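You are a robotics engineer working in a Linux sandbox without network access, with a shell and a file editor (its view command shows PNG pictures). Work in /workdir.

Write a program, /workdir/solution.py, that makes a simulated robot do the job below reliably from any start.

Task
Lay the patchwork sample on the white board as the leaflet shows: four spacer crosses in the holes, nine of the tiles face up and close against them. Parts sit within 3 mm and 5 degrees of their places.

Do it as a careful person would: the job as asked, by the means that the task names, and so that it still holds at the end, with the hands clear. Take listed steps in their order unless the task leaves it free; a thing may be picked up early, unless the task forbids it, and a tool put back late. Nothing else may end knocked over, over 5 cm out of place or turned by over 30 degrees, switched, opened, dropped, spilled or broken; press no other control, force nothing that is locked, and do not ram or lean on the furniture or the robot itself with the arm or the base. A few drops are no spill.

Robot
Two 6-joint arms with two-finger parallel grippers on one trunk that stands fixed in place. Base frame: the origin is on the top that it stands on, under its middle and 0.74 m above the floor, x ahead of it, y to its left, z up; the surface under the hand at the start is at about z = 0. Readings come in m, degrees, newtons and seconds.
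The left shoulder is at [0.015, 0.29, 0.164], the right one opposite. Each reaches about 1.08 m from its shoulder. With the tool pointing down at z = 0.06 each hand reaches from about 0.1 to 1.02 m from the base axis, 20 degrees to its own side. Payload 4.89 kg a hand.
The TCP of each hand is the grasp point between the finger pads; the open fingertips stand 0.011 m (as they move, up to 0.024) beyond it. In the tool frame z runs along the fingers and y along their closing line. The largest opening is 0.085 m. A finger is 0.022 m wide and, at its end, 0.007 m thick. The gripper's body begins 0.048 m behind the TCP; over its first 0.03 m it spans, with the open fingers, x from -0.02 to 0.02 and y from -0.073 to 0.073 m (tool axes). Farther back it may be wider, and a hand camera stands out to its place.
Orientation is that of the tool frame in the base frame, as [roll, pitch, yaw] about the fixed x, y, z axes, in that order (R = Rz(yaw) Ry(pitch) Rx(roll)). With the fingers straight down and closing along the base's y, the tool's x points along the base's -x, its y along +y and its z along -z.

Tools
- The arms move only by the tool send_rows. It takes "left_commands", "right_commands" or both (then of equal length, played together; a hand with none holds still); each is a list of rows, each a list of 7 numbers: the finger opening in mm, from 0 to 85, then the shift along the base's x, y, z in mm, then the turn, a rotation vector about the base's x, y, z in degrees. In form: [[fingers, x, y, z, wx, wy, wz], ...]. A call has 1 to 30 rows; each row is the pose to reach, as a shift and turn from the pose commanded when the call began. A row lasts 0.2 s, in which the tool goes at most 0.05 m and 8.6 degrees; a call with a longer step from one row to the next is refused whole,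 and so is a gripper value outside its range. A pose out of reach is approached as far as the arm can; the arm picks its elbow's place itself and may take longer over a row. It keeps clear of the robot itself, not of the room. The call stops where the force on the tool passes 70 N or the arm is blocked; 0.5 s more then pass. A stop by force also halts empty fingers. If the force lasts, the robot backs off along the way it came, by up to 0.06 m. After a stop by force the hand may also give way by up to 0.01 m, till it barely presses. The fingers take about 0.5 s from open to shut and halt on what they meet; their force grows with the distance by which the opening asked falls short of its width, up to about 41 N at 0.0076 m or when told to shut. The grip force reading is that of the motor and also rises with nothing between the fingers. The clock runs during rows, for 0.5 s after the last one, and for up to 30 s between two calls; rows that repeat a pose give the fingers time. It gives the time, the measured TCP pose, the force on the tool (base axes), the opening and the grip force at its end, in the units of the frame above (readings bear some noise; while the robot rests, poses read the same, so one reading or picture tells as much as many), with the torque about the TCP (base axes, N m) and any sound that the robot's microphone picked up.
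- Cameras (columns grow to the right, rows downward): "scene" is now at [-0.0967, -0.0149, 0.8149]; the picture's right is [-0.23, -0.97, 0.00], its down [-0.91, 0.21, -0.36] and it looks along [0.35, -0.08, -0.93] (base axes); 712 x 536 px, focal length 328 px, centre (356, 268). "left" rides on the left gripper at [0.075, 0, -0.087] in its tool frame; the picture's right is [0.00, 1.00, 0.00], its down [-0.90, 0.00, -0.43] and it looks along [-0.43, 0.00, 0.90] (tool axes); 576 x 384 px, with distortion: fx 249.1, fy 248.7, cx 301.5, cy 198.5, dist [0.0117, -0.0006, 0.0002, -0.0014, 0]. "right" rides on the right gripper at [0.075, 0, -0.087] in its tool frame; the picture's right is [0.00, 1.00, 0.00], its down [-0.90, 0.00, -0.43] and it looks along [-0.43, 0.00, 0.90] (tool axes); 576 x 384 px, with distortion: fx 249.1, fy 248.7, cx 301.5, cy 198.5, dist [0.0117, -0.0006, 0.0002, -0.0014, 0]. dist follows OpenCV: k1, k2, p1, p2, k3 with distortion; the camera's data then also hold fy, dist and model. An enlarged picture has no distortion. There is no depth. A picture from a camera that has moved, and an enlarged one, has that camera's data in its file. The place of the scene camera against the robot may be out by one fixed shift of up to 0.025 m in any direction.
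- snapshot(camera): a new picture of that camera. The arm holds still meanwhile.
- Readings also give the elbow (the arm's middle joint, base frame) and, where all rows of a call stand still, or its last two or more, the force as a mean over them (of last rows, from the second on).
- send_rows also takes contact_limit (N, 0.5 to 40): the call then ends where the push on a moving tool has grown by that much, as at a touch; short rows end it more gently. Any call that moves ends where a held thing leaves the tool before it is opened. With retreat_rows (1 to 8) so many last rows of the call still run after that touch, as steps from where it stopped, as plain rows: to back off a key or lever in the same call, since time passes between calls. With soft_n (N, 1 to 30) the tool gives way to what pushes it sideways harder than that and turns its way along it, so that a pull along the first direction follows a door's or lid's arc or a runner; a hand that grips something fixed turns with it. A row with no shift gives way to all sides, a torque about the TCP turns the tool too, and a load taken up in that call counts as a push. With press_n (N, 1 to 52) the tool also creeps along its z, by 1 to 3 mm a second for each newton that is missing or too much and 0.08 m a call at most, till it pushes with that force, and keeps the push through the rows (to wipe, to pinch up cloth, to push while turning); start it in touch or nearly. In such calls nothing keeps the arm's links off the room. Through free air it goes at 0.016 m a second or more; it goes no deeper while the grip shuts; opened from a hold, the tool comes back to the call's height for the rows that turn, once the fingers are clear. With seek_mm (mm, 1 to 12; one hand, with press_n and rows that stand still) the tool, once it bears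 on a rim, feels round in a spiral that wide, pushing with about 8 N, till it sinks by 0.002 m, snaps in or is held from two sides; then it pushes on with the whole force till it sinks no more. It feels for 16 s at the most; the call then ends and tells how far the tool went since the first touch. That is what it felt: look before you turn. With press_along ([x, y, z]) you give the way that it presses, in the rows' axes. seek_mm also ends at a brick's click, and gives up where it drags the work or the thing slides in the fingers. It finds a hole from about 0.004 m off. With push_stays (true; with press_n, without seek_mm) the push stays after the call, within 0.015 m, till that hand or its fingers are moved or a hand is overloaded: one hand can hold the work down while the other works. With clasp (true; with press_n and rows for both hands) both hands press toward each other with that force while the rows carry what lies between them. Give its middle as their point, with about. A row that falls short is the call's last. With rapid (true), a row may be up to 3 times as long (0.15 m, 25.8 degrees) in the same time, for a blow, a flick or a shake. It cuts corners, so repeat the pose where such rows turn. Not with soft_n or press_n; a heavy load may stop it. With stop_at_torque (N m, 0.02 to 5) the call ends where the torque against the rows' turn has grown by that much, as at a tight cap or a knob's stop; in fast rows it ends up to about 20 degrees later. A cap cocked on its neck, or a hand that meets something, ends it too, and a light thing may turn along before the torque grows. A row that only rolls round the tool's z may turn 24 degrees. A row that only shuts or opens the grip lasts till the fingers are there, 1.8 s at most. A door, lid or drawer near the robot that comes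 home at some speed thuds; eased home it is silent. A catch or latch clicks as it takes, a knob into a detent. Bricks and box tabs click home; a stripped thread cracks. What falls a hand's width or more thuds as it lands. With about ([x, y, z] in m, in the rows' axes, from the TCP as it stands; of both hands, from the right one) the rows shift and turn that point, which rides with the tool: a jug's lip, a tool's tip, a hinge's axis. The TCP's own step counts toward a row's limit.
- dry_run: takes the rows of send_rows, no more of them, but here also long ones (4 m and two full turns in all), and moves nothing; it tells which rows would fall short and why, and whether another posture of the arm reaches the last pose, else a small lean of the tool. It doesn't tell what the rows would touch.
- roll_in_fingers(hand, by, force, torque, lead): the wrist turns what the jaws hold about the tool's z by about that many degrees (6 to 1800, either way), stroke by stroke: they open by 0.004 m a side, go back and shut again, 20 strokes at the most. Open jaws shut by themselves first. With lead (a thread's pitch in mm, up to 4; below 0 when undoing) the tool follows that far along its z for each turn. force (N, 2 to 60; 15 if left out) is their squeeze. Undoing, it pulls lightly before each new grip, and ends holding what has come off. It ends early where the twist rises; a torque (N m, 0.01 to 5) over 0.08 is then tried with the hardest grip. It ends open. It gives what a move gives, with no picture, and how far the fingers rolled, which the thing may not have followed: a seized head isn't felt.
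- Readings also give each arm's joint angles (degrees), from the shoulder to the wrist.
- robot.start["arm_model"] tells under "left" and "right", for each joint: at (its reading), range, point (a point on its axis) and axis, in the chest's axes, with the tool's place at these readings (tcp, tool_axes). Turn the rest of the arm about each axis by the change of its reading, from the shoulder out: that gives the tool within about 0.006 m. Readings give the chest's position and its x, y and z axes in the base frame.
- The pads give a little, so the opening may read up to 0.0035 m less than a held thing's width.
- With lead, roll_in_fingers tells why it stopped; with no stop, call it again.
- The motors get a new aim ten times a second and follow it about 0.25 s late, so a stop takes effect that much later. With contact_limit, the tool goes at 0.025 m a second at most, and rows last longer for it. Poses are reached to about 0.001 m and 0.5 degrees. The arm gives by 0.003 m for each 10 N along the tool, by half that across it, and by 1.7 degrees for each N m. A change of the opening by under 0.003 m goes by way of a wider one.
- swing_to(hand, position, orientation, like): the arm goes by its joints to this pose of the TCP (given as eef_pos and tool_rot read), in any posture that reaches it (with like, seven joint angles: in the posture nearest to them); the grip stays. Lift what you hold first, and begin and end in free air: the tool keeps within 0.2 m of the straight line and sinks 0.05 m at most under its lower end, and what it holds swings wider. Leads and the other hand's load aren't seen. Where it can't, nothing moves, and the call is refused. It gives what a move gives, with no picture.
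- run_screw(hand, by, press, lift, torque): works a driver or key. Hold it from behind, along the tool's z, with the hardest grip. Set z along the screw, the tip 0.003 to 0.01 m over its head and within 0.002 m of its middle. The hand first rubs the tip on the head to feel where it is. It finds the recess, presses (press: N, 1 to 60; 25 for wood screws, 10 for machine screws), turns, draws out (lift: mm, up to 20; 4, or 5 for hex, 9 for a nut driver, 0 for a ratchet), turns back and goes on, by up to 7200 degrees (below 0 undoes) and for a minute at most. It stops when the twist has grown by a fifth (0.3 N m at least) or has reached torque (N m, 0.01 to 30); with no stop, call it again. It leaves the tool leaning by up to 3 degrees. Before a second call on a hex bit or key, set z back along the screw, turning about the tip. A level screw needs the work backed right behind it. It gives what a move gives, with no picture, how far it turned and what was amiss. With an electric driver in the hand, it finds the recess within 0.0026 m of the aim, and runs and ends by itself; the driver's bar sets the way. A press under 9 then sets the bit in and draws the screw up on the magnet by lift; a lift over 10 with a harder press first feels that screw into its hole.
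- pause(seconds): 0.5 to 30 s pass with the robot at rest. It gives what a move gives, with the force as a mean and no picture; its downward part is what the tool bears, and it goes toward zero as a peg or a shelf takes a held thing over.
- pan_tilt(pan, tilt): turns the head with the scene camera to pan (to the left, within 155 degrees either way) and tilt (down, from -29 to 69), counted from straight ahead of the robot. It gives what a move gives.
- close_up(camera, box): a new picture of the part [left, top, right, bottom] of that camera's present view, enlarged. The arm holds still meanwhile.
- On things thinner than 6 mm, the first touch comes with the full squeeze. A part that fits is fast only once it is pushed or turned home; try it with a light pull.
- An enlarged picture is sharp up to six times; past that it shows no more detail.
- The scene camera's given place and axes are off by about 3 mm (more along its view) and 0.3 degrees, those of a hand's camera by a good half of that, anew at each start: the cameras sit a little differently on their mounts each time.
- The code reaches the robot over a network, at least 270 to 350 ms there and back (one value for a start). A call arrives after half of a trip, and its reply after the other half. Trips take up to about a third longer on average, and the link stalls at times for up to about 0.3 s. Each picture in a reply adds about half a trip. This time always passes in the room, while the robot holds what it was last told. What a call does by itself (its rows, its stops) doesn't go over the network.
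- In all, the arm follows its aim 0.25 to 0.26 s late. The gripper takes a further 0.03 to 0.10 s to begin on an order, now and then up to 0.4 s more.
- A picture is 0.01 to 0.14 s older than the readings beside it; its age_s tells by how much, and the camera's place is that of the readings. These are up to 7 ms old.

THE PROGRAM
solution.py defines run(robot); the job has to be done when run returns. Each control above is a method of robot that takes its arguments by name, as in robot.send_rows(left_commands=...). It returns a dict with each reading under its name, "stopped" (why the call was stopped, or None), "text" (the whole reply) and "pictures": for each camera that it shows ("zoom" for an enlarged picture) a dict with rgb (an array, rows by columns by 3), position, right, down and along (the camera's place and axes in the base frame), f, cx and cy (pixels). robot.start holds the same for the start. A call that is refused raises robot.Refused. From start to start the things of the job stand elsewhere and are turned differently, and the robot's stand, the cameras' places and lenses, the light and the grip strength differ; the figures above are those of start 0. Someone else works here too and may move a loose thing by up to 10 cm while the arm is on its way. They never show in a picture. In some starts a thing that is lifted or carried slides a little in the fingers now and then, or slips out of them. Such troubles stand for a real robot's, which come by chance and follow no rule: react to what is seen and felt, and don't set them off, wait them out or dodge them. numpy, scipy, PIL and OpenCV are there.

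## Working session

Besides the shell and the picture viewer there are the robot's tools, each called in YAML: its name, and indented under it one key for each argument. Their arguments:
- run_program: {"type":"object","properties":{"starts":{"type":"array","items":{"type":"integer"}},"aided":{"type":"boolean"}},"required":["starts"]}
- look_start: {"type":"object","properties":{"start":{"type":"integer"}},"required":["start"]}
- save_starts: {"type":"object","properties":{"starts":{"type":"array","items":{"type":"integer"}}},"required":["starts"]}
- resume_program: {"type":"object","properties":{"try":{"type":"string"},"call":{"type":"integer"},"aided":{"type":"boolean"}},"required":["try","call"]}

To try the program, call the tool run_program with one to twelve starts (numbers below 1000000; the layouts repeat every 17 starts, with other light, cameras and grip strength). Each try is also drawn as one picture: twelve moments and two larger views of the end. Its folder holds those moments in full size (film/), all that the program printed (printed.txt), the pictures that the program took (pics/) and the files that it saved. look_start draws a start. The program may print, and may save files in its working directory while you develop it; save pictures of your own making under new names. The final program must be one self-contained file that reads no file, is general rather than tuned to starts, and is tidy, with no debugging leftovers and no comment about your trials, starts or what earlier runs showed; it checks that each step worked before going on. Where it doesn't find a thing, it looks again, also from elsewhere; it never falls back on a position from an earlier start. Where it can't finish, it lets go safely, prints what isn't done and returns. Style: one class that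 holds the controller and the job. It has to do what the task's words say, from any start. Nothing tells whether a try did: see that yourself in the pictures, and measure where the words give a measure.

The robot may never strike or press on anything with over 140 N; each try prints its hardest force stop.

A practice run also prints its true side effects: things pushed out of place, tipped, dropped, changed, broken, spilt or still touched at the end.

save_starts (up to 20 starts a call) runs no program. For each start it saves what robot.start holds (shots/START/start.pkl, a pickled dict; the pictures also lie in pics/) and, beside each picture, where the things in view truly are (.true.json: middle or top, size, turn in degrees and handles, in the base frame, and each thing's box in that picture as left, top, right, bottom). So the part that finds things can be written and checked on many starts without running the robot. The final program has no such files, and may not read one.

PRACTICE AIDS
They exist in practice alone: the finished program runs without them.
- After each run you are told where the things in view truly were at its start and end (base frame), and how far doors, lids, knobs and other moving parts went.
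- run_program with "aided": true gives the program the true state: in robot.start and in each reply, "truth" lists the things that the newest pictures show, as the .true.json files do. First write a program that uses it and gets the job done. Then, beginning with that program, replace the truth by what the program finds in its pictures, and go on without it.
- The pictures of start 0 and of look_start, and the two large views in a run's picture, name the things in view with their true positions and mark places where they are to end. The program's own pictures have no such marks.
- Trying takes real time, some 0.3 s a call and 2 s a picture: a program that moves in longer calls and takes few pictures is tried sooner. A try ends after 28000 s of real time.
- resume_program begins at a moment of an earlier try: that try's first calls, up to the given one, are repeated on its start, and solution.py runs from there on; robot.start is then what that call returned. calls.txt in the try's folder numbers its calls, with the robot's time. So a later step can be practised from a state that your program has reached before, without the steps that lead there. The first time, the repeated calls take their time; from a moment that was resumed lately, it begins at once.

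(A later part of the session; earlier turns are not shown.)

```bash
cd /workdir && cat runs/011_start0/trace.txt | cut -c1-260
```

```text
 110.6 #52 calibrate board [319.9, -100.1] -0.00 gains [[0.94, 0.98, 1.09], [0.92, 0.99, 1.1], [0.93, 0.99, 1.09]]
 116.0 #60 survey tiles 9 crosses [([416.9, -238.1, 17.5], (0.0)), ([349.9, -385.1, 17.5], (0.0)), ([449.8, -353.9, 26.5], (0.0)), ([452.6, -398.8, 26.5], (0.0))] misfits [((-1, -1), [-164.3, -358.3, 18.0], (25.4)), ((-1, 1), [-8.3, -373.1, 18.0], (17.9)), ((1
 116.0 #60 plan cross at [416.9, -238.1, -0.0] right park 55 lean 0.0 open 0.032 free 8.4 cost 1.6 goal [28.0, 28.0, -9.0] cpu 0.9
!! Trouble with the far left cross: the cross is not where it was.
 149.9 #73 survey tiles 9 crosses [([349.9, -385.1, 17.5], (0.0)), ([383.4, -296.8, 9.2], (78.7)), ([449.8, -353.9, 26.5], (0.0)), ([452.6, -398.8, 26.5], (0.0))] misfits [((-1, -1), [-164.3, -358.3, 18.0], (25.4)), ((-1, 1), [-8.3, -373.1, 18.0], (17.9)), ((1
 149.9 #73 plan cross at [373.8, -311.0, 12.6] right park 55 lean 54.0 open 0.024 free 3.0 cost 11.0 goal [28.0, 28.0, -9.0] cpu 0.3
 176.2 #77 see v32 cross [373.8, -310.9, 12.6] tilt 78.7 change [0.1, 0.1, -0.0] [-0.0, 0.0, -0.3]
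 182.3 #79 settle [0.6, 0.1, 0.1] [-0.0, -0.2, -0.1]
 197.4 #86 see_held v33 [0.3, -0.1, 1.1] [-0.2, 4.4, 0.6] gap 0.0116
 203.2 #91 see_held v34 [-0.2, -0.0, 0.2] [-0.0, -0.7, 0.1] gap 0.0116
 205.6 #92 settle [-0.9, 0.8, -0.2] [-0.2, -0.1, -0.3]
 206.9 #93 creep F3 n2  went 1.8 at [330.6, -55.0, 70.2] force [0.44, -0.08, 0.07] 
 208.1 #94 creep F3 n2  went 1.6 at [330.6, -54.4, 68.7] force [0.05, 0.05, 0.03] 
 209.4 #95 creep F3 n2  went 1.7 at [330.7, -54.0, 67.0] force [0.13, 0.26, -0.23] 
 210.7 #96 creep F3 n2  went 1.8 at [330.6, -55.2, 65.4] force [0.36, -0.11, -0.17] 
 212.0 #97 creep F3 n2  went 1.9 at [330.5, -54.2, 63.7] force [-0.23, 0.34, -0.1] 
 213.2 #98 creep F3 n2  went 1.5 at [330.6, -55.0, 62.3] force [0.27, -0.12, -0.37] 
 216.3 #99 creep F3 n11  went 9.2 at [331.0, -55.0, 53.1] force [0.26, 0.08, 0.06] 
 217.8 #100 creep F3 n3  went 2.0 at [331.3, -55.2, 51.1] force [0.07, -0.38, -0.2] 
 219.2 #101 creep F3 n3  went 0.5 at [331.2, -55.1, 50.6] force [0.89, -0.55, 2.18] 
 219.2 #101 lower True off [0.7, -0.7, 0.0] [-0.3, -0.2, -0.3]
 225.2 #105 see v35 cross [347.1, -71.5, 9.0] tilt 0.0 change [-0.9, 0.6, -0.0] [0.0, 0.0, -0.2]
 225.2 #105 plan cross at [449.8, -353.9, 9.0] right park 55 lean 0.0 open 0.032 free 13.1 cost 0.8 goal [28.0, -28.0, -9.0] cpu 0.5
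 234.4 #109 see v36 cross [450.2, -353.3, 9.0] tilt 0.0 change [0.4, 0.6, 0.0] [0.0, 0.0, 1.0]
 243.6 #113 settle [-0.1, -0.3, -0.3] [-0.3, -0.2, 0.1]
 257.2 #120 see_held v37 [0.1, 0.1, -0.4] [0.3, -1.0, 0.2] gap 0.012
 261.6 #122 settle [-0.2, 0.2, -0.2] [0.2, 0.0, 0.1]
 262.9 #123 creep F3 n2  went 1.6 at [348.7, -129.7, 73.7] force [0.28, -0.14, -0.33] 
 264.2 #124 creep F3 n2  went 2.6 at [348.5, -128.6, 71.3] force [-0.08, 0.17, -0.32] 
 265.5 #125 creep F3 n2  went 2.2 at [348.5, -129.7, 69.3] force [0.35, -0.37, -0.22] 
 266.8 #126 creep F3 n2  went 1.9 at [349.2, -128.4, 67.7] force [0.02, 0.19, -0.3] 
 268.1 #127 creep F3 n2  went 2.4 at [348.9, -129.6, 65.5] force [0.04, 0.3, -0.02] 
 271.2 #128 creep F3 n11  went 9.1 at [348.9, -129.0, 56.4] force [-0.05, 0.18, 0.16] 
 272.7 #129 creep F3 n3  went 1.3 at [348.7, -129.2, 55.1] force [-0.53, -0.1, 2.95] 
 274.2 #130 creep F3 n3  went 0.0 at [348.7, -129.2, 55.1] force [-0.64, -0.42, 3.6] 
 274.2 #130 lower True off [-0.0, -0.1, 0.7] [0.1, 0.1, 0.1]
 280.4 #134 see v38 cross [348.2, -128.6, 9.0] tilt 0.0 change [0.3, -0.5, -0.0] [0.0, 0.0, 0.9]
 280.4 #134 plan cross at [349.9, -385.1, -0.0] right park 55 lean 0.0 open 0.032 free 31.0 cost 0.7 goal [-28.0, 28.0, -9.0] cpu 0.4
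 289.8 #138 see v39 cross [349.6, -384.7, -0.0] tilt 0.0 change [-0.4, 0.4, 0.0] [0.0, 0.0, 0.7]
 307.0 #146 settle [0.0, 0.2, -0.5] [-0.2, -0.1, -0.1]
 320.6 #153 see_held v40 [1.8, -0.2, -3.2] [0.3, -1.9, -1.7] gap 0.0116
 326.5 #158 see_held v41 [1.9, -0.0, -1.9] [0.2, 1.7, -0.3] gap 0.0116
 330.9 #160 settle [-0.1, -0.1, -0.4] [-0.2, 0.0, -0.1]
 332.1 #161 creep F3 n2  went 1.7 at [294.6, -74.9, 68.7] force [0.17, 0.01, -0.1] 
 333.4 #162 creep F3 n2  went 2.6 at [293.6, -74.9, 66.2] force [-0.32, 0.2, -0.14] 
 334.7 #163 creep F3 n2  went 1.4 at [293.8, -75.0, 64.8] force [0.07, -0.41, 0.17] 
 335.9 #164 creep F3 n2  went 1.0 at [294.7, -74.8, 64.0] force [-0.64, 0.01, 2.05] 
 337.2 #165 creep F3 n2  went 0.0 at [294.7, -74.8, 64.0] force [0.49, -0.16, 2.89] 
 338.5 #166 creep F3 n2  went 0.0 at [294.7, -74.8, 64.0] force [0.01, -0.42, 2.48] 
 339.7 #167 creep F3 n2  went 0.0 at [294.7, -74.8, 64.0] force [-0.01, -0.35, 2.74] 
 341.0 #168 creep F3 n2  went 0.0 at [294.7, -74.8, 64.0] force [-0.16, -0.14, 2.6] 
 344.7 #169 creep F3 n14  went 0.0 at [294.7, -74.7, 64.0] force [-0.25, -0.25, 3.09] 
 348.4 #170 creep F6 n14  went 0.1 at [294.9, -74.6, 63.9] force [-0.94, -0.69, 5.95] 
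 353.7 #171 creep F8 n4 {'seek_mm': 2} went 8.6 at [291.9, -72.9, 55.3] force [-0.78, -0.12, 6.52] stopped in row 4 (right hand): it sank and bears again, or is held from two sides; the commanded pose is now the measured one
 353.7 #171 lower False off [-2.6, 2.4, 5.6] [0.5, 0.3, -0.1]
 359.1 #176 see_held v42 [5.2, -0.0, -6.0] [-0.2, 2.4, -0.0] gap 0.0116
 364.8 #181 see_held v43 [1.2, -0.1, -0.5] [-0.1, 1.8, 0.5] gap 0.0116
 367.3 #182 settle [-0.3, 0.3, -0.5] [0.3, 0.1, -0.0]
 368.6 #183 creep F3 n2  went 0.4 at [297.0, -77.4, 64.1] force [-0.17, 0.81, 1.79] 
 370.0 #184 creep F3 n2  went 0.0 at [297.1, -77.6, 64.1] force [-0.55, 0.74, 2.72] 
 371.3 #185 creep F3 n2  went 0.1 at [297.2, -77.8, 64.0] force [-0.04, 0.49, 2.83] 
 372.6 #186 creep F3 n2  went 0.0 at [297.2, -77.8, 64.0] force [-0.14, 0.13, 2.9] 
 373.9 #187 creep F3 n2  went -0.0 at [297.2, -77.9, 64.0] force [-0.37, 0.05, 2.98] 
 375.1 #188 creep F3 n2  went 0.0 at [297.2, -77.9, 64.0] force [-0.2, 0.16, 2.91] 
 376.4 #189 creep F3 n2  went 0.0 at [297.2, -77.9, 64.0] force [0.12, -0.17, 2.98] 
 377.6 #190 creep F3 n2  went 0.0 at [297.2, -77.9, 64.0] force [-0.07, 0.21, 2.38] 
 382.4 #191 creep F3 n20  went 0.0 at [297.2, -77.9, 64.0] force [-0.05, 0.09, 2.92] 
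 387.3 #192 creep F6 n20  went 0.1 at [297.6, -77.3, 63.9] force [-0.73, -0.32, 5.8] 
 404.4 #193 creep F8 n4 {'seek_mm': 2} went -0.2 at [296.5, -78.9, 64.1] force [-0.29, 0.13, 7.92] 
 404.4 #193 lower False off [-0.4, -1.2, 20.2] [0.3, -0.3, -0.8]
!! Trouble with the near left cross: the cross does not go down into its place.
 415.9 #198 send NOT REACHED right {'contact_limit': 5} stopped in row 13 (right hand): the force on the tool changed by as much as was asked; the commanded pose now lies on the row's line, as far along as the tool got off [-2.0, -0.1, 0.5] [0.6, 0.1, 0.7] for
 428.0 #209 survey tiles 9 crosses [([347.1, -71.5, 26.5], (0.0)), ([348.2, -128.6, 26.5], (0.0)), ([348.0, -384.6, 17.5], (0.0)), ([452.7, -398.9, 26.5], (0.0))] misfits [((-1, -1), [-164.3, -358.3, 18.0], (25.4)), ((-1, 1), [-8.3, -373.1, 18.0], (17.9)), ((1
 428.0 #209 plan cross at [348.0, -384.6, -0.0] right park 55 lean 0.0 open 0.032 free 24.8 cost 1.4 goal [-28.0, 28.0, -9.0] cpu 0.4
 453.7 #213 see v51 cross [347.7, -384.2, -0.0] tilt 0.0 change [-0.3, 0.4, -0.0] [0.0, 0.0, 0.5]
 459.6 #215 settle [-0.2, -0.5, -0.1] [0.1, 0.1, -0.1]
 473.2 #222 see_held v52 [-0.0, 0.0, 0.3] [-0.6, 0.1, 0.4] gap 0.0116
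 475.7 #223 settle [0.4, 0.4, -0.4] [-0.1, 0.0, -0.2]
 477.0 #224 creep F3 n2  went 1.6 at [292.4, -71.5, 74.6] force [0.24, 0.0, 0.22] 
 478.2 #225 creep F3 n2  went 2.7 at [291.3, -72.1, 72.1] force [0.21, -0.16, -0.16] 
 479.5 #226 creep F3 n2  went 1.6 at [291.8, -72.2, 70.6] force [0.1, -0.06, 0.0] 
 480.8 #227 creep F3 n2  went 1.6 at [291.9, -72.1, 69.0] force [0.0, 0.13, -0.13] 
 482.2 #228 creep F3 n2  went 2.7 at [292.9, -72.0, 66.3] force [-0.16, 0.32, 0.18] 
 485.0 #229 creep F3 n10  went 3.4 at [292.6, -71.9, 62.9] force [-0.53, 0.01, 1.89] 
 487.4 #230 creep F3 n7  went 7.6 at [292.2, -71.8, 55.3] force [-0.24, 0.14, 0.11] 
 488.8 #231 creep F3 n3  went 0.0 at [292.2, -71.8, 55.3] force [-0.35, -0.29, 2.73] 
 488.8 #231 lower True off [0.2, 0.1, -0.3] [-0.1, 0.0, -0.2]
 494.7 #235 see v53 cross [292.5, -72.0, 9.0] tilt 0.0 change [0.5, 0.1, -0.0] [0.0, 0.0, 0.1]
 494.7 #235 plan cross at [452.7, -398.9, 9.0] right park 55 lean 0.0 open 0.032 free 14.0 cost 0.9 goal [-28.0, -28.0, -9.0] cpu 0.7
 503.8 #239 see v54 cross [452.3, -398.6, 9.0] tilt 0.0 change [-0.4, 0.3, 0.0] [0.0, 0.0, 0.2]
 511.2 #242 settle [-0.3, -0.3, -0.3] [-0.1, -0.2, 0.1]
 525.3 #249 see_held v55 [0.4, 0.2, 0.3] [0.0, -0.0, 0.3] gap 0.0116
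 529.7 #251 settle [0.2, -0.1, 0.4] [0.1, -0.2, -0.0]
 530.9 #252 creep F3 n2  went 2.3 at [291.3, -128.2, 74.2] force [-0.01, 0.24, 0.03] 
 532.2 #253 creep F3 n2  went 1.6 at [291.6, -128.1, 72.6] force [0.26, -0.05, 0.04] 
 533.5 #254 creep F3 n2  went 1.5 at [292.0, -127.9, 71.1] force [0.43, 0.07, -0.23] 
 534.7 #255 creep F3 n2  went 2.2 at [291.9, -128.0, 68.9] force [0.26, -0.15, 0.19] 
 536.0 #256 creep F3 n2  went 2.4 at [292.1, -128.1, 66.5] force [0.16, 0.15, 0.02] 
 539.1 #257 creep F3 n11  went 11.0 at [291.7, -128.1, 55.5] force [0.11, 0.09, -0.13] 
 540.6 #258 creep F3 n3  went 0.7 at [291.9, -128.0, 54.8] force [-0.31, -0.2, 1.9] 
 540.6 #258 lower True off [-0.1, 0.0, -0.2] [0.1, -0.1, -0.0]
 546.6 #262 see v56 cross [292.2, -127.7, 9.0] tilt 0.0 change [0.3, 0.4, 0.0] [0.0, 0.0, -0.5]
 546.6 #262 plan middle tile at [306.0, 268.1, 10.0] left park 55 lean 0.0 open 0.064 free 31.8 cost 1.4 goal [-0.0, 0.0, 10.0] cpu 0.5
 561.4 #267 see v57 middle tile [306.3, 267.7, 10.0] tilt 0.0 change [0.3, -0.4, 0.0] [0.0, 0.0, 0.0]
 581.8 #277 settle [0.4, -0.1, 0.6] [0.2, 0.0, 0.0]
 595.1 #284 see_held v58 [0.1, -0.2, -0.1] [-0.1, 0.2, -0.1] gap 0.0519
 599.7 #286 settle [0.8, 0.0, 0.2] [-0.2, 0.2, 0.0]
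 601.0 #287 creep F3 n2  went 2.7 at [319.8, -100.6, 77.9] force [-0.15, -0.26, -0.49] 
 602.2 #288 creep F3 n2  went 1.7 at [319.9, -100.5, 76.2] force [-0.02, -0.11, -0.44] 
 603.6 #289 creep F3 n2  went 3.0 at [319.8, -100.8, 73.2] force [0.05, 0.15, -0.67] 
 604.9 #290 creep F3 n2  went 1.6 at [320.1, -99.8, 71.7] force [0.01, 0.63, -0.24] 
 606.1 #291 creep F3 n2  went 2.8 at [320.0, -100.6, 69.0] force [0.07, -0.4, -0.73] 
 611.0 #292 creep F3 n20  went 22.3 at [320.3, -100.5, 46.7] force [0.01, -0.14, -0.49] 
 612.7 #293 creep F3 n4  went 4.1 at [320.5, -100.4, 42.6] force [0.15, 0.06, -0.57] 
 614.2 #294 creep F3 n3  went 0.1 at [320.6, -100.5, 42.5] force [-0.82, 0.03, 2.88] 
 614.2 #294 lower True off [0.6, 0.1, 0.3] [0.0, 0.1, 0.0]
 619.7 #298 see v59 middle tile [320.8, -100.2, 28.0] tilt 0.0 change [0.8, -0.1, 0.0] [0.0, 0.0, 0.0]
 619.7 #298 plan far tile at [281.6, -304.6, 10.0] left park 55 lean 0.0 open 0.064 free 21.2 cost 1.5 goal [56.3, 0.0, 10.0] cpu 0.6
 626.9 #302 see v60 far tile [281.4, -304.0, 10.0] tilt 0.0 change [-0.2, 0.6, 0.0] [0.0, 0.0, -0.0]
 636.3 #306 settle [0.4, 0.0, 0.4] [-0.2, 0.1, 0.0]
 649.4 #313 see_held v61 [-0.4, 0.3, -0.1] [-0.1, 0.1, -0.0] gap 0.0521
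 651.9 #314 settle [0.4, -0.2, -0.0] [0.1, -0.1, 0.3]
 653.2 #315 creep F3 n2  went 2.5 at [376.2, -100.2, 77.6] force [0.1, -0.05, -0.2] 
 654.5 #316 creep F3 n2  went 2.5 at [375.1, -100.3, 75.2] force [0.12, 0.04, -0.35] 
 655.8 #317 creep F3 n2  went 1.9 at [375.0, -100.4, 73.2] force [0.12, -0.09, -0.67] 
 657.0 #318 creep F3 n2  went 3.1 at [376.2, -99.2, 70.4] force [-0.42, 0.03, -0.61] 
 661.9 #319 creep F3 n20  went 22.9 at [376.7, -99.9, 47.5] force [0.01, -0.13, -0.56] 
 663.8 #320 creep F3 n5  went 5.2 at [376.5, -99.9, 42.3] force [0.15, -0.03, -0.64] 
 665.3 #321 creep F3 n3  went 0.0 at [376.6, -99.9, 42.3] force [-0.29, 0.27, 2.08] 
 665.3 #321 lower True off [0.8, 0.1, 0.2] [0.1, 0.1, 0.3]
 670.8 #325 see v62 far tile [377.1, -100.0, 28.0] tilt 0.0 change [0.9, 0.1, 0.0] [0.0, 0.0, 0.3]
 683.9 #331 settle [0.1, 0.4, -0.0] [-0.1, 0.0, -0.2]
 687.1 #333 creep F2 n3  went 1.9 at [414.4, -99.8, 43.5] force [0.08, 0.03, 0.02] 
 688.6 #334 creep F2 n3  went 1.7 at [412.7, -99.7, 43.3] force [0.33, 0.04, -0.01] 
 697.3 #340 see v63 far tile [376.1, -99.9, 28.0] tilt 0.0 change [0.1, 0.1, 0.0] [0.0, 0.0, -0.4]
 697.3 #340 push far tile axis 0 -> [0.1, 0.2, 0.0] 0.1
!! Trouble with the left tile: no hand gets at the left tile.
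 705.3 #349 survey tiles 9 crosses [([347.1, -71.5, 26.5], (0.0)), ([348.2, -128.6, 26.5], (0.0)), ([292.5, -72.0, 26.5], (0.0)), ([292.2, -127.7, 26.5], (0.0))] misfits [((0, 0), [0.8, 0.1, 0.0], (0.0)), ((1, 0), [-0.1, 0.3, 0.0], (0.2)), ((-1, -1), [-164.3, 
!! Trouble with the left tile: no hand gets at the left tile.
 705.3 #356 survey tiles 9 crosses [([347.1, -71.5, 26.5], (0.0)), ([348.2, -128.6, 26.5], (0.0)), ([292.5, -72.0, 26.5], (0.0)), ([292.2, -127.7, 26.5], (0.0))] misfits [((0, 0), [0.8, 0.1, 0.0], (0.0)), ((1, 0), [-0.1, 0.3, 0.0], (0.2)), ((-1, -1), [-164.3, 
!! Trouble with the left tile: no hand gets at the left tile.
 705.3 #363 survey tiles 9 crosses [([347.1, -71.5, 26.5], (0.0)), ([348.2, -128.6, 26.5], (0.0)), ([292.5, -72.0, 26.5], (0.0)), ([292.2, -127.7, 26.5], (0.0))] misfits [((0, 0), [0.8, 0.1, 0.0], (0.0)), ((1, 0), [-0.1, 0.3, 0.0], (0.2)), ((-1, -1), [-164.3, 
!! Trouble with the left tile: no hand gets at the left tile.
 705.3 #370 survey tiles 9 crosses [([347.1, -71.5, 26.5], (0.0)), ([348.2, -128.6, 26.5], (0.0)), ([292.5, -72.0, 26.5], (0.0)), ([292.2, -127.7, 26.5], (0.0))] misfits [((0, 0), [0.8, 0.1, 0.0], (0.0)), ((1, 0), [-0.1, 0.3, 0.0], (0.2)), ((-1, -1), [-164.3, 
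!! Trouble with the left tile: no hand gets at the left tile.
 705.3 #377 survey tiles 9 crosses [([347.1, -71.5, 26.5], (0.0)), ([348.2, -128.6, 26.5], (0.0)), ([292.5, -72.0, 26.5], (0.0)), ([292.2, -127.7, 26.5], (0.0))] misfits [((0, 0), [0.8, 0.1, 0.0], (0.0)), ((1, 0), [-0.1, 0.3, 0.0], (0.2)), ((-1, -1), [-164.3, 
!! Trouble with the left tile: no hand gets at the left tile.
!! Not done: the left tile, the right tile, the near tile, the far left tile, the far right tile, the near left tile, the near right tile
```

```bash
cd /workdir && wc -l dev/p*.py && cat dev/p0_head.py dev/p1_arm.py
```

```text
  134 dev/p0_head.py
  173 dev/p1_arm.py
  316 dev/p2_vision.py
  160 dev/p3_motion.py
  185 dev/p4_look.py
  330 dev/p5_job.py
   15 dev/plot.py
 1313 total
"""Lay the patchwork sample: four spacer crosses, then the middle, edge and corner tiles.

The pattern is read from the card, the parts are found with the scene camera, and
each grasp and placement is measured with the hand cameras, which are calibrated
on the holes of the board. Lengths are in metres, angles in radians.
"""
import collections
import contextlib
import functools
import itertools
from types import SimpleNamespace

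import cv2
import numpy as np
from scipy.optimize import least_squares
from scipy.spatial.transform import Rotation

DEG = np.pi / 180
UP = np.array([0.0, 0.0, 1.0])
SIGNS = np.array(list(itertools.product((-1, 1), repeat=3)))
HANDS = ("left", "right")

# The parts. A tile's frame lies in the middle of its face, a cross's at the tip of its peg.
BOARD_Z, BOARD_HALF = 0.018, 0.105
PITCH, HOLE = 0.056, 0.0066
TILE, TILE_THICK = 0.052, 0.010
PEG, ARMS_TOP, CROSS_TOP = 0.009, 0.016, 0.035
CROSS_BOXES = np.array([  # half sizes along x and y, lower and upper end
    [0.0030, 0.0030, 0.0012, PEG],
    [0.0120, 0.00165, PEG, ARMS_TOP], [0.00165, 0.0120, PEG, ARMS_TOP],
    [0.0070, 0.0013, ARMS_TOP, CROSS_TOP], [0.0013, 0.0070, ARMS_TOP, CROSS_TOP]])
CORNERS = [(1, 1), (1, -1), (-1, 1), (-1, -1)]
EDGES = [(1, 0), (0, 1), (0, -1), (-1, 0)]
MIDDLE = (0, 0)
SLOTS = [MIDDLE] + EDGES + CORNERS
NAMES = dict(zip(SLOTS, ("middle", "far", "left", "right", "near", "far left", "far right", "near left", "near right")))

# The card and the leaflet lean back on their stands: width, length up the slope.
SIGN_LEAN = 30 * DEG
CARD, LEAFLET = (0.225, 0.249), (0.42, 0.30)
CARD_PITCH, CARD_CELL, CARD_MIDDLE = 0.0673, 0.0635, 0.107

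# The robot.
UPPER_ARM, FOREARM, WRIST_OFFSET, WRIST_LINK, TOOL_LENGTH = 0.425, 0.392, 0.134, 0.100, 0.242
JOINT_LOW = np.array([-165, -90, 8, -60, 15, -171]) * DEG
JOINT_HIGH = np.array([165, 107, 161.5, 268, 165, 171]) * DEG
FINGER_HALF, WIDE = 0.011, 0.085
CARRY, PUSH_GAP = 0.058, 0.032
# An idle arm rests out of the scene camera's way, or stands upright with its shoulder turned aside.
REST = np.array([55, -22, 52, 30, 90, 0]) * DEG
PARKS = [REST] + [np.array([pan, 0, 20, 20, 90, 0]) * DEG for pan in (100, 140, 0, -50, -90)]


# ---------------------------------------------------------------- poses

def frame(position=(0, 0, 0), rotvec=(0, 0, 0)):
    pose = np.eye(4)
    pose[:3, :3] = Rotation.from_rotvec(rotvec).as_matrix()
    pose[:3, 3] = position
    return pose


def spun(yaw):
    return frame(rotvec=(0, 0, yaw))


def moved(pose, shift):
    return frame(shift) @ pose


def raised(pose, z):
    """The same pose at height z."""
    return moved(pose, UP * (z - pose[2, 3]))


def carried(pose, points):
    """Points of a frame in the base frame; also for a stack of poses."""
    shift = pose[:3, 3] if pose.ndim == 2 else pose[:, None, :3, 3]
    return np.asarray(points) @ np.swapaxes(pose[..., :3, :3], -1, -2) + shift


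def turn_between(start, goal):
    return Rotation.from_matrix(goal[:3, :3] @ start[:3, :3].T).as_rotvec()


def distance(first, second):
    return np.linalg.norm((first - second)[:3, 3])


def blend(start, goal, share):
    pose = frame(rotvec=turn_between(start, goal) * share) @ start
    pose[:3, 3] = (start + (goal - start) * share)[:3, 3]
    return pose


def heading(pose):
    return np.arctan2(pose[1, 0], pose[0, 0])


def wrapped(value):
    return (value + np.pi) % (2 * np.pi) - np.pi


def quarter_turns(pose):
    return [pose @ spun(quarter * np.pi / 2) for quarter in range(4)]


def angle(first, second):
    return np.linalg.norm(turn_between(first, second))


def nearest(poses, other):
    """The one of these poses that is turned least against the other."""
    return min(poses, key=lambda pose: angle(pose, other))


def hole_pose(board, corner):
    return board @ frame((corner[0] * PITCH / 2, corner[1] * PITCH / 2, 0))


def slot_pose(board, slot):
    return board @ frame((slot[0] * PITCH, slot[1] * PITCH, TILE_THICK))


def tool_down(position, yaw, lean=0.0):
    """Fingers down and the camera looking along yaw; a positive lean brings the camera lower."""
    return frame(position, (0, 0, yaw)) @ frame(rotvec=(0, -lean, 0)) @ frame(rotvec=(0, np.pi, 0))


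def fingertip(gap):
    """How far the fingertips stand beyond the TCP at this opening."""
    return np.interp(gap, [0, 0.012, 0.030, 0.052, 0.060, 0.072, 0.085],
                     [0.0241, 0.0243, 0.0236, 0.0206, 0.0189, 0.0156, 0.011])


# ---------------------------------------------------------------- arm model
# Joint sets are rows of six angles. The left arm is the mirror image of the right one.

def partner_of(hand):
    return HANDS[1 - HANDS.index(hand)]


def mirror(shoulder):
    return np.array([1.0, -np.sign(shoulder[1]), 1.0])


def arm_axes(joints):
    """Unit vectors of the right arm: sideways, upper arm, forearm, wrist link, tool x, tool z."""
    pan, lift, elbow, pitch, swing, roll = (joints[:, k, None] for k in range(6))
    ahead = np.hstack([np.cos(pan), np.sin(pan), 0 * pan])
    side = np.cross(UP, ahead)
    upper, fore, link = (ahead * np.sin(a) + UP * np.cos(a)
                         for a in (lift, lift + elbow, lift + elbow - pitch + np.pi / 2))
    z = side * np.cos(swing) + np.cross(side, link) * np.sin(swing)
    x = -link * np.cos(roll) - np.cross(z, link) * np.sin(roll)
    return side, upper, fore, link, x, z


def tool_poses(shoulder, joints):
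    side, upper, fore, link, x, z = (a * mirror(shoulder) for a in arm_axes(joints))
    poses = np.tile(np.eye(4), (len(joints), 1, 1))
    poses[:, :3, 0], poses[:, :3, 1], poses[:, :3, 2] = x, np.cross(z, x), z
    poses[:, :3, 3] = (shoulder + UPPER_ARM * upper + FOREARM * fore + WRIST_OFFSET * side
                       + WRIST_LINK * link + TOOL_LENGTH * z)
    return poses


def joints_for(shoulder, poses):
    """The elbow-up joint sets that give these tool poses; NaN where there is none."""
    flip = mirror(shoulder)
    x, z = poses[:, :3, 0] * flip, poses[:, :3, 2] * flip
    wrist = (poses[:, :3, 3] - shoulder) * flip - TOOL_LENGTH * z
    with np.errstate(invalid="ignore", divide="ignore"):
        pan = (np.arctan2(wrist[:, 1], wrist[:, 0])
               - np.arcsin(WRIST_OFFSET / np.hypot(wrist[:, 0], wrist[:, 1])))
        ahead = np.c_[np.cos(pan), np.sin(pan), 0 * pan]
        side = np.cross(UP, ahead)
        swing = np.arccos((z * side).sum(1))
        link = np.cross(z, side) / np.sin(swing)[:, None]
        wrist = wrist - WRIST_LINK * link
        out, high = (wrist * ahead).sum(1), wrist[:, 2]
        elbow = np.arccos((out ** 2 + high ** 2 - UPPER_ARM ** 2 - FOREARM ** 2)
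                          / (2 * UPPER_ARM * FOREARM))
        lift = np.arctan2(out, high) - np.arctan2(FOREARM * np.sin(elbow),
                                                  UPPER_ARM + FOREARM * np.cos(elbow))
        pitch = lift + elbow + np.pi / 2 - np.arctan2((link * ahead).sum(1), link[:, 2])
        roll = np.arctan2(-(x * np.cross(z, link)).sum(1), -(x * link).sum(1))
        pitch = wrapped(pitch - 104 * DEG) + 104 * DEG
    return np.c_[pan, lift, elbow, pitch, swing, roll]


def balls(start, end, radius, count):
    """A rod as a row of balls (x, y, z, radius), for each pair of start and end."""
    share = np.linspace(0, 1, count)[:, None]
    middles = np.asarray(start)[..., None, :] * (1 - share) + np.asarray(end)[..., None, :] * share
    return np.concatenate([middles, np.full(middles.shape[:-1] + (1,), radius)], -1)


def hand_balls(gap):
    """The gripper and its camera in the tool frame; the last six balls are the fingers."""
    tip = fingertip(gap)
    parts = [balls((0, 0, -0.080), (0, 0, -0.160), 0.040, 4),
             balls((-0.042, 0, -0.092), (-0.042, 0, -0.114), 0.022, 2),
             balls((0.050, 0, -0.110), (0.080, 0, -0.100), 0.023, 2)]
    parts += [balls((0, y * (gap / 2 + 0.016), tip - 0.052), (0, y * 0.052, -0.085), 0.020, 3) for y in (-1, 1)]
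    parts += [balls((0, y, tip - 0.011), (0, y, tip - 0.033), 0.011, 3) for y in (-gap / 2 - 0.005, gap / 2 + 0.005)]
    return np.vstack(parts)


def finger_boxes(gap):
    """Middles and half sizes of the fingers' thin ends and thicker shafts, in the tool frame."""
    tip = fingertip(gap)
    return np.array([[(0, side * (gap + thick) / 2, tip - back), (FINGER_HALF, thick / 2, length / 2)]
                     for side in (-1, 1) for thick, back, length in ((0.007, 0.004, 0.008), (0.013, 0.028, 0.04))])


def clearance(tool, gap, points, support):
    """How far the hand stays from the table and these points; the fingers may come close to the support."""
    points = points[np.linalg.norm(points - tool[:3, 3], axis=1) < 0.19]
    local = np.vstack([carried(np.linalg.inv(tool), points), (1, 1, 1)])
    body = hand_balls(gap)[:-6]
    least = min(room_between(body, np.insert(local, 3, 0.003, 1)),
                (carried(tool, body[:, :3])[:, 2] - body[:, 3]).min() - 0.006)
    local = local[np.append(points[:, 2] > support + 0.003, True)]
    for middle, half in finger_boxes(gap):
        outside = np.abs(local - middle) - half
        least = min(least, (np.linalg.norm(np.maximum(outside, 0), axis=1) + np.minimum(outside.max(1), 0)).min())
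    return least


def lifted(tool, support):
    """The pose over this one at which the hand and what it took from the support pass over everything."""
    body = hand_balls(TILE)[:-6]
    lowest = (carried(tool, body[:, :3])[:, 2] - body[:, 3]).min()
    return moved(tool, UP * (CARRY - min(support, lowest)))


def arm_balls(shoulder, joints, gap):
    """Balls that fill the arm: those from base to elbow, the forearm, and wrist and hand."""
    side, upper, fore, link, x, z = (a * mirror(shoulder) for a in arm_axes(joints))
    top = shoulder + 0 * side
    elbow = shoulder + UPPER_ARM * upper
    wrist1 = elbow + FOREARM * fore
    wrist2 = wrist1 + WRIST_OFFSET * side
    wrist3 = wrist2 + WRIST_LINK * link
    trunk = [balls(top - 0.16 * UP, top - 0.14 * UP, 0.076, 2),
             balls(top - 0.10 * UP, top + 0.02 * UP, 0.061, 4),
             balls(top + 0.04 * side, top + 0.158 * side, 0.061, 4),
             balls(top + 0.138 * side + 0.04 * upper, elbow + 0.138 * side, 0.052, 10),
             balls(elbow + 0.02 * side, elbow + 0.147 * side, 0.057, 4)]
    forearm = balls(elbow + 0.007 * side + 0.04 * fore, wrist1 + 0.007 * side, 0.040, 10)
    local = hand_balls(gap)
    middles = (wrist3 + TOOL_LENGTH * z)[:, None] + local[:, :3] @ np.stack([x, np.cross(z, x), z], 1)
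    hand = [balls(wrist1 - 0.013 * side, wrist2, 0.041, 4),
            balls(wrist2 - 0.01 * link, wrist3 + 0.01 * link, 0.041, 4),
            balls(wrist3 - 0.02 * z, wrist3 + 0.06 * z, 0.041, 3),
            np.dstack([middles, np.broadcast_to(local[:, 3], middles.shape[:2])])]
    return np.concatenate(trunk, 1), forearm, np.concatenate(hand, 1)


MAST = np.vstack([balls((0, 0, 0.0), (0, 0, 0.025), 0.056, 2),
                  balls((0, 0, 0.05), (0, 0, 0.07), 0.042, 2),
                  balls((0.045, 0, 0.098), (-0.11, 0, 0.098), 0.032, 8),
                  balls((0, 0, 0.12), (-0.12, 0, 0.75), 0.022, 28),
                  balls((-0.12, 0, 0.78), (-0.12, 0, 0.86), 0.085, 2)])


def room_between(first, second):
    """The least distance between two sets of balls, for each pose."""
    a, b = first[..., :3], second[..., :3]
    squared = ((a * a).sum(-1)[..., :, None] + (b * b).sum(-1)[..., None, :]
               - 2 * a @ np.swapaxes(b, -1, -2))
    return (np.sqrt(np.abs(squared)) - first[..., :, None, 3] - second[..., None, :, 3]).min((-1, -2))


def room_to_sign(body, pose, size):
    """The least distance from balls to a leaning sign and the stand behind it."""
    local = carried(np.linalg.inv(pose), body[..., :3])
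    outside = np.stack([local[..., 0] - size[1], np.abs(local[..., 1]) - size[0] / 2, local[..., 2]], -1)
    return (np.linalg.norm(np.maximum(outside, 0), axis=-1) - body[..., 3]).min(-1)


def straight_joints(shoulder, start, goal, count):
    """Joint sets that take the TCP along a line while the last joint turns evenly."""
    ends = tool_poses(shoulder, np.array([start, goal]))
    share = np.linspace(0, 1, count)[:, None]
    poses = np.tile(ends[0], (count, 1, 1))
    poses[:, :3, 2:] += share[..., None] * (ends[1] - ends[0])[:3, 2:]
    poses[:, :3, 2] /= np.linalg.norm(poses[:, :3, 2], axis=1)[:, None]
    joints = joints_for(shoulder, poses)
    joints[:, 5] = start[5] + share[:, 0] * (goal[5] - start[5])
    return joints


def spaced(poses, step, turn):
    """Poses out of a dense path, at most a step and a turn apart."""
    turns = Rotation.from_matrix(poses[:, :3, :3])
    sizes = np.maximum(np.linalg.norm(np.diff(poses[:, :3, 3], axis=0), axis=1) / step,
                       (turns[1:] * turns[:-1].inv()).magnitude() / turn)
    chosen, run = [], 0.0
    for pose, size in zip(poses[:-1], sizes):
        if run + size > 1:
            chosen.append(pose)
            run = 0.0
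        run += size
    return chosen + [poses[-1]]
```

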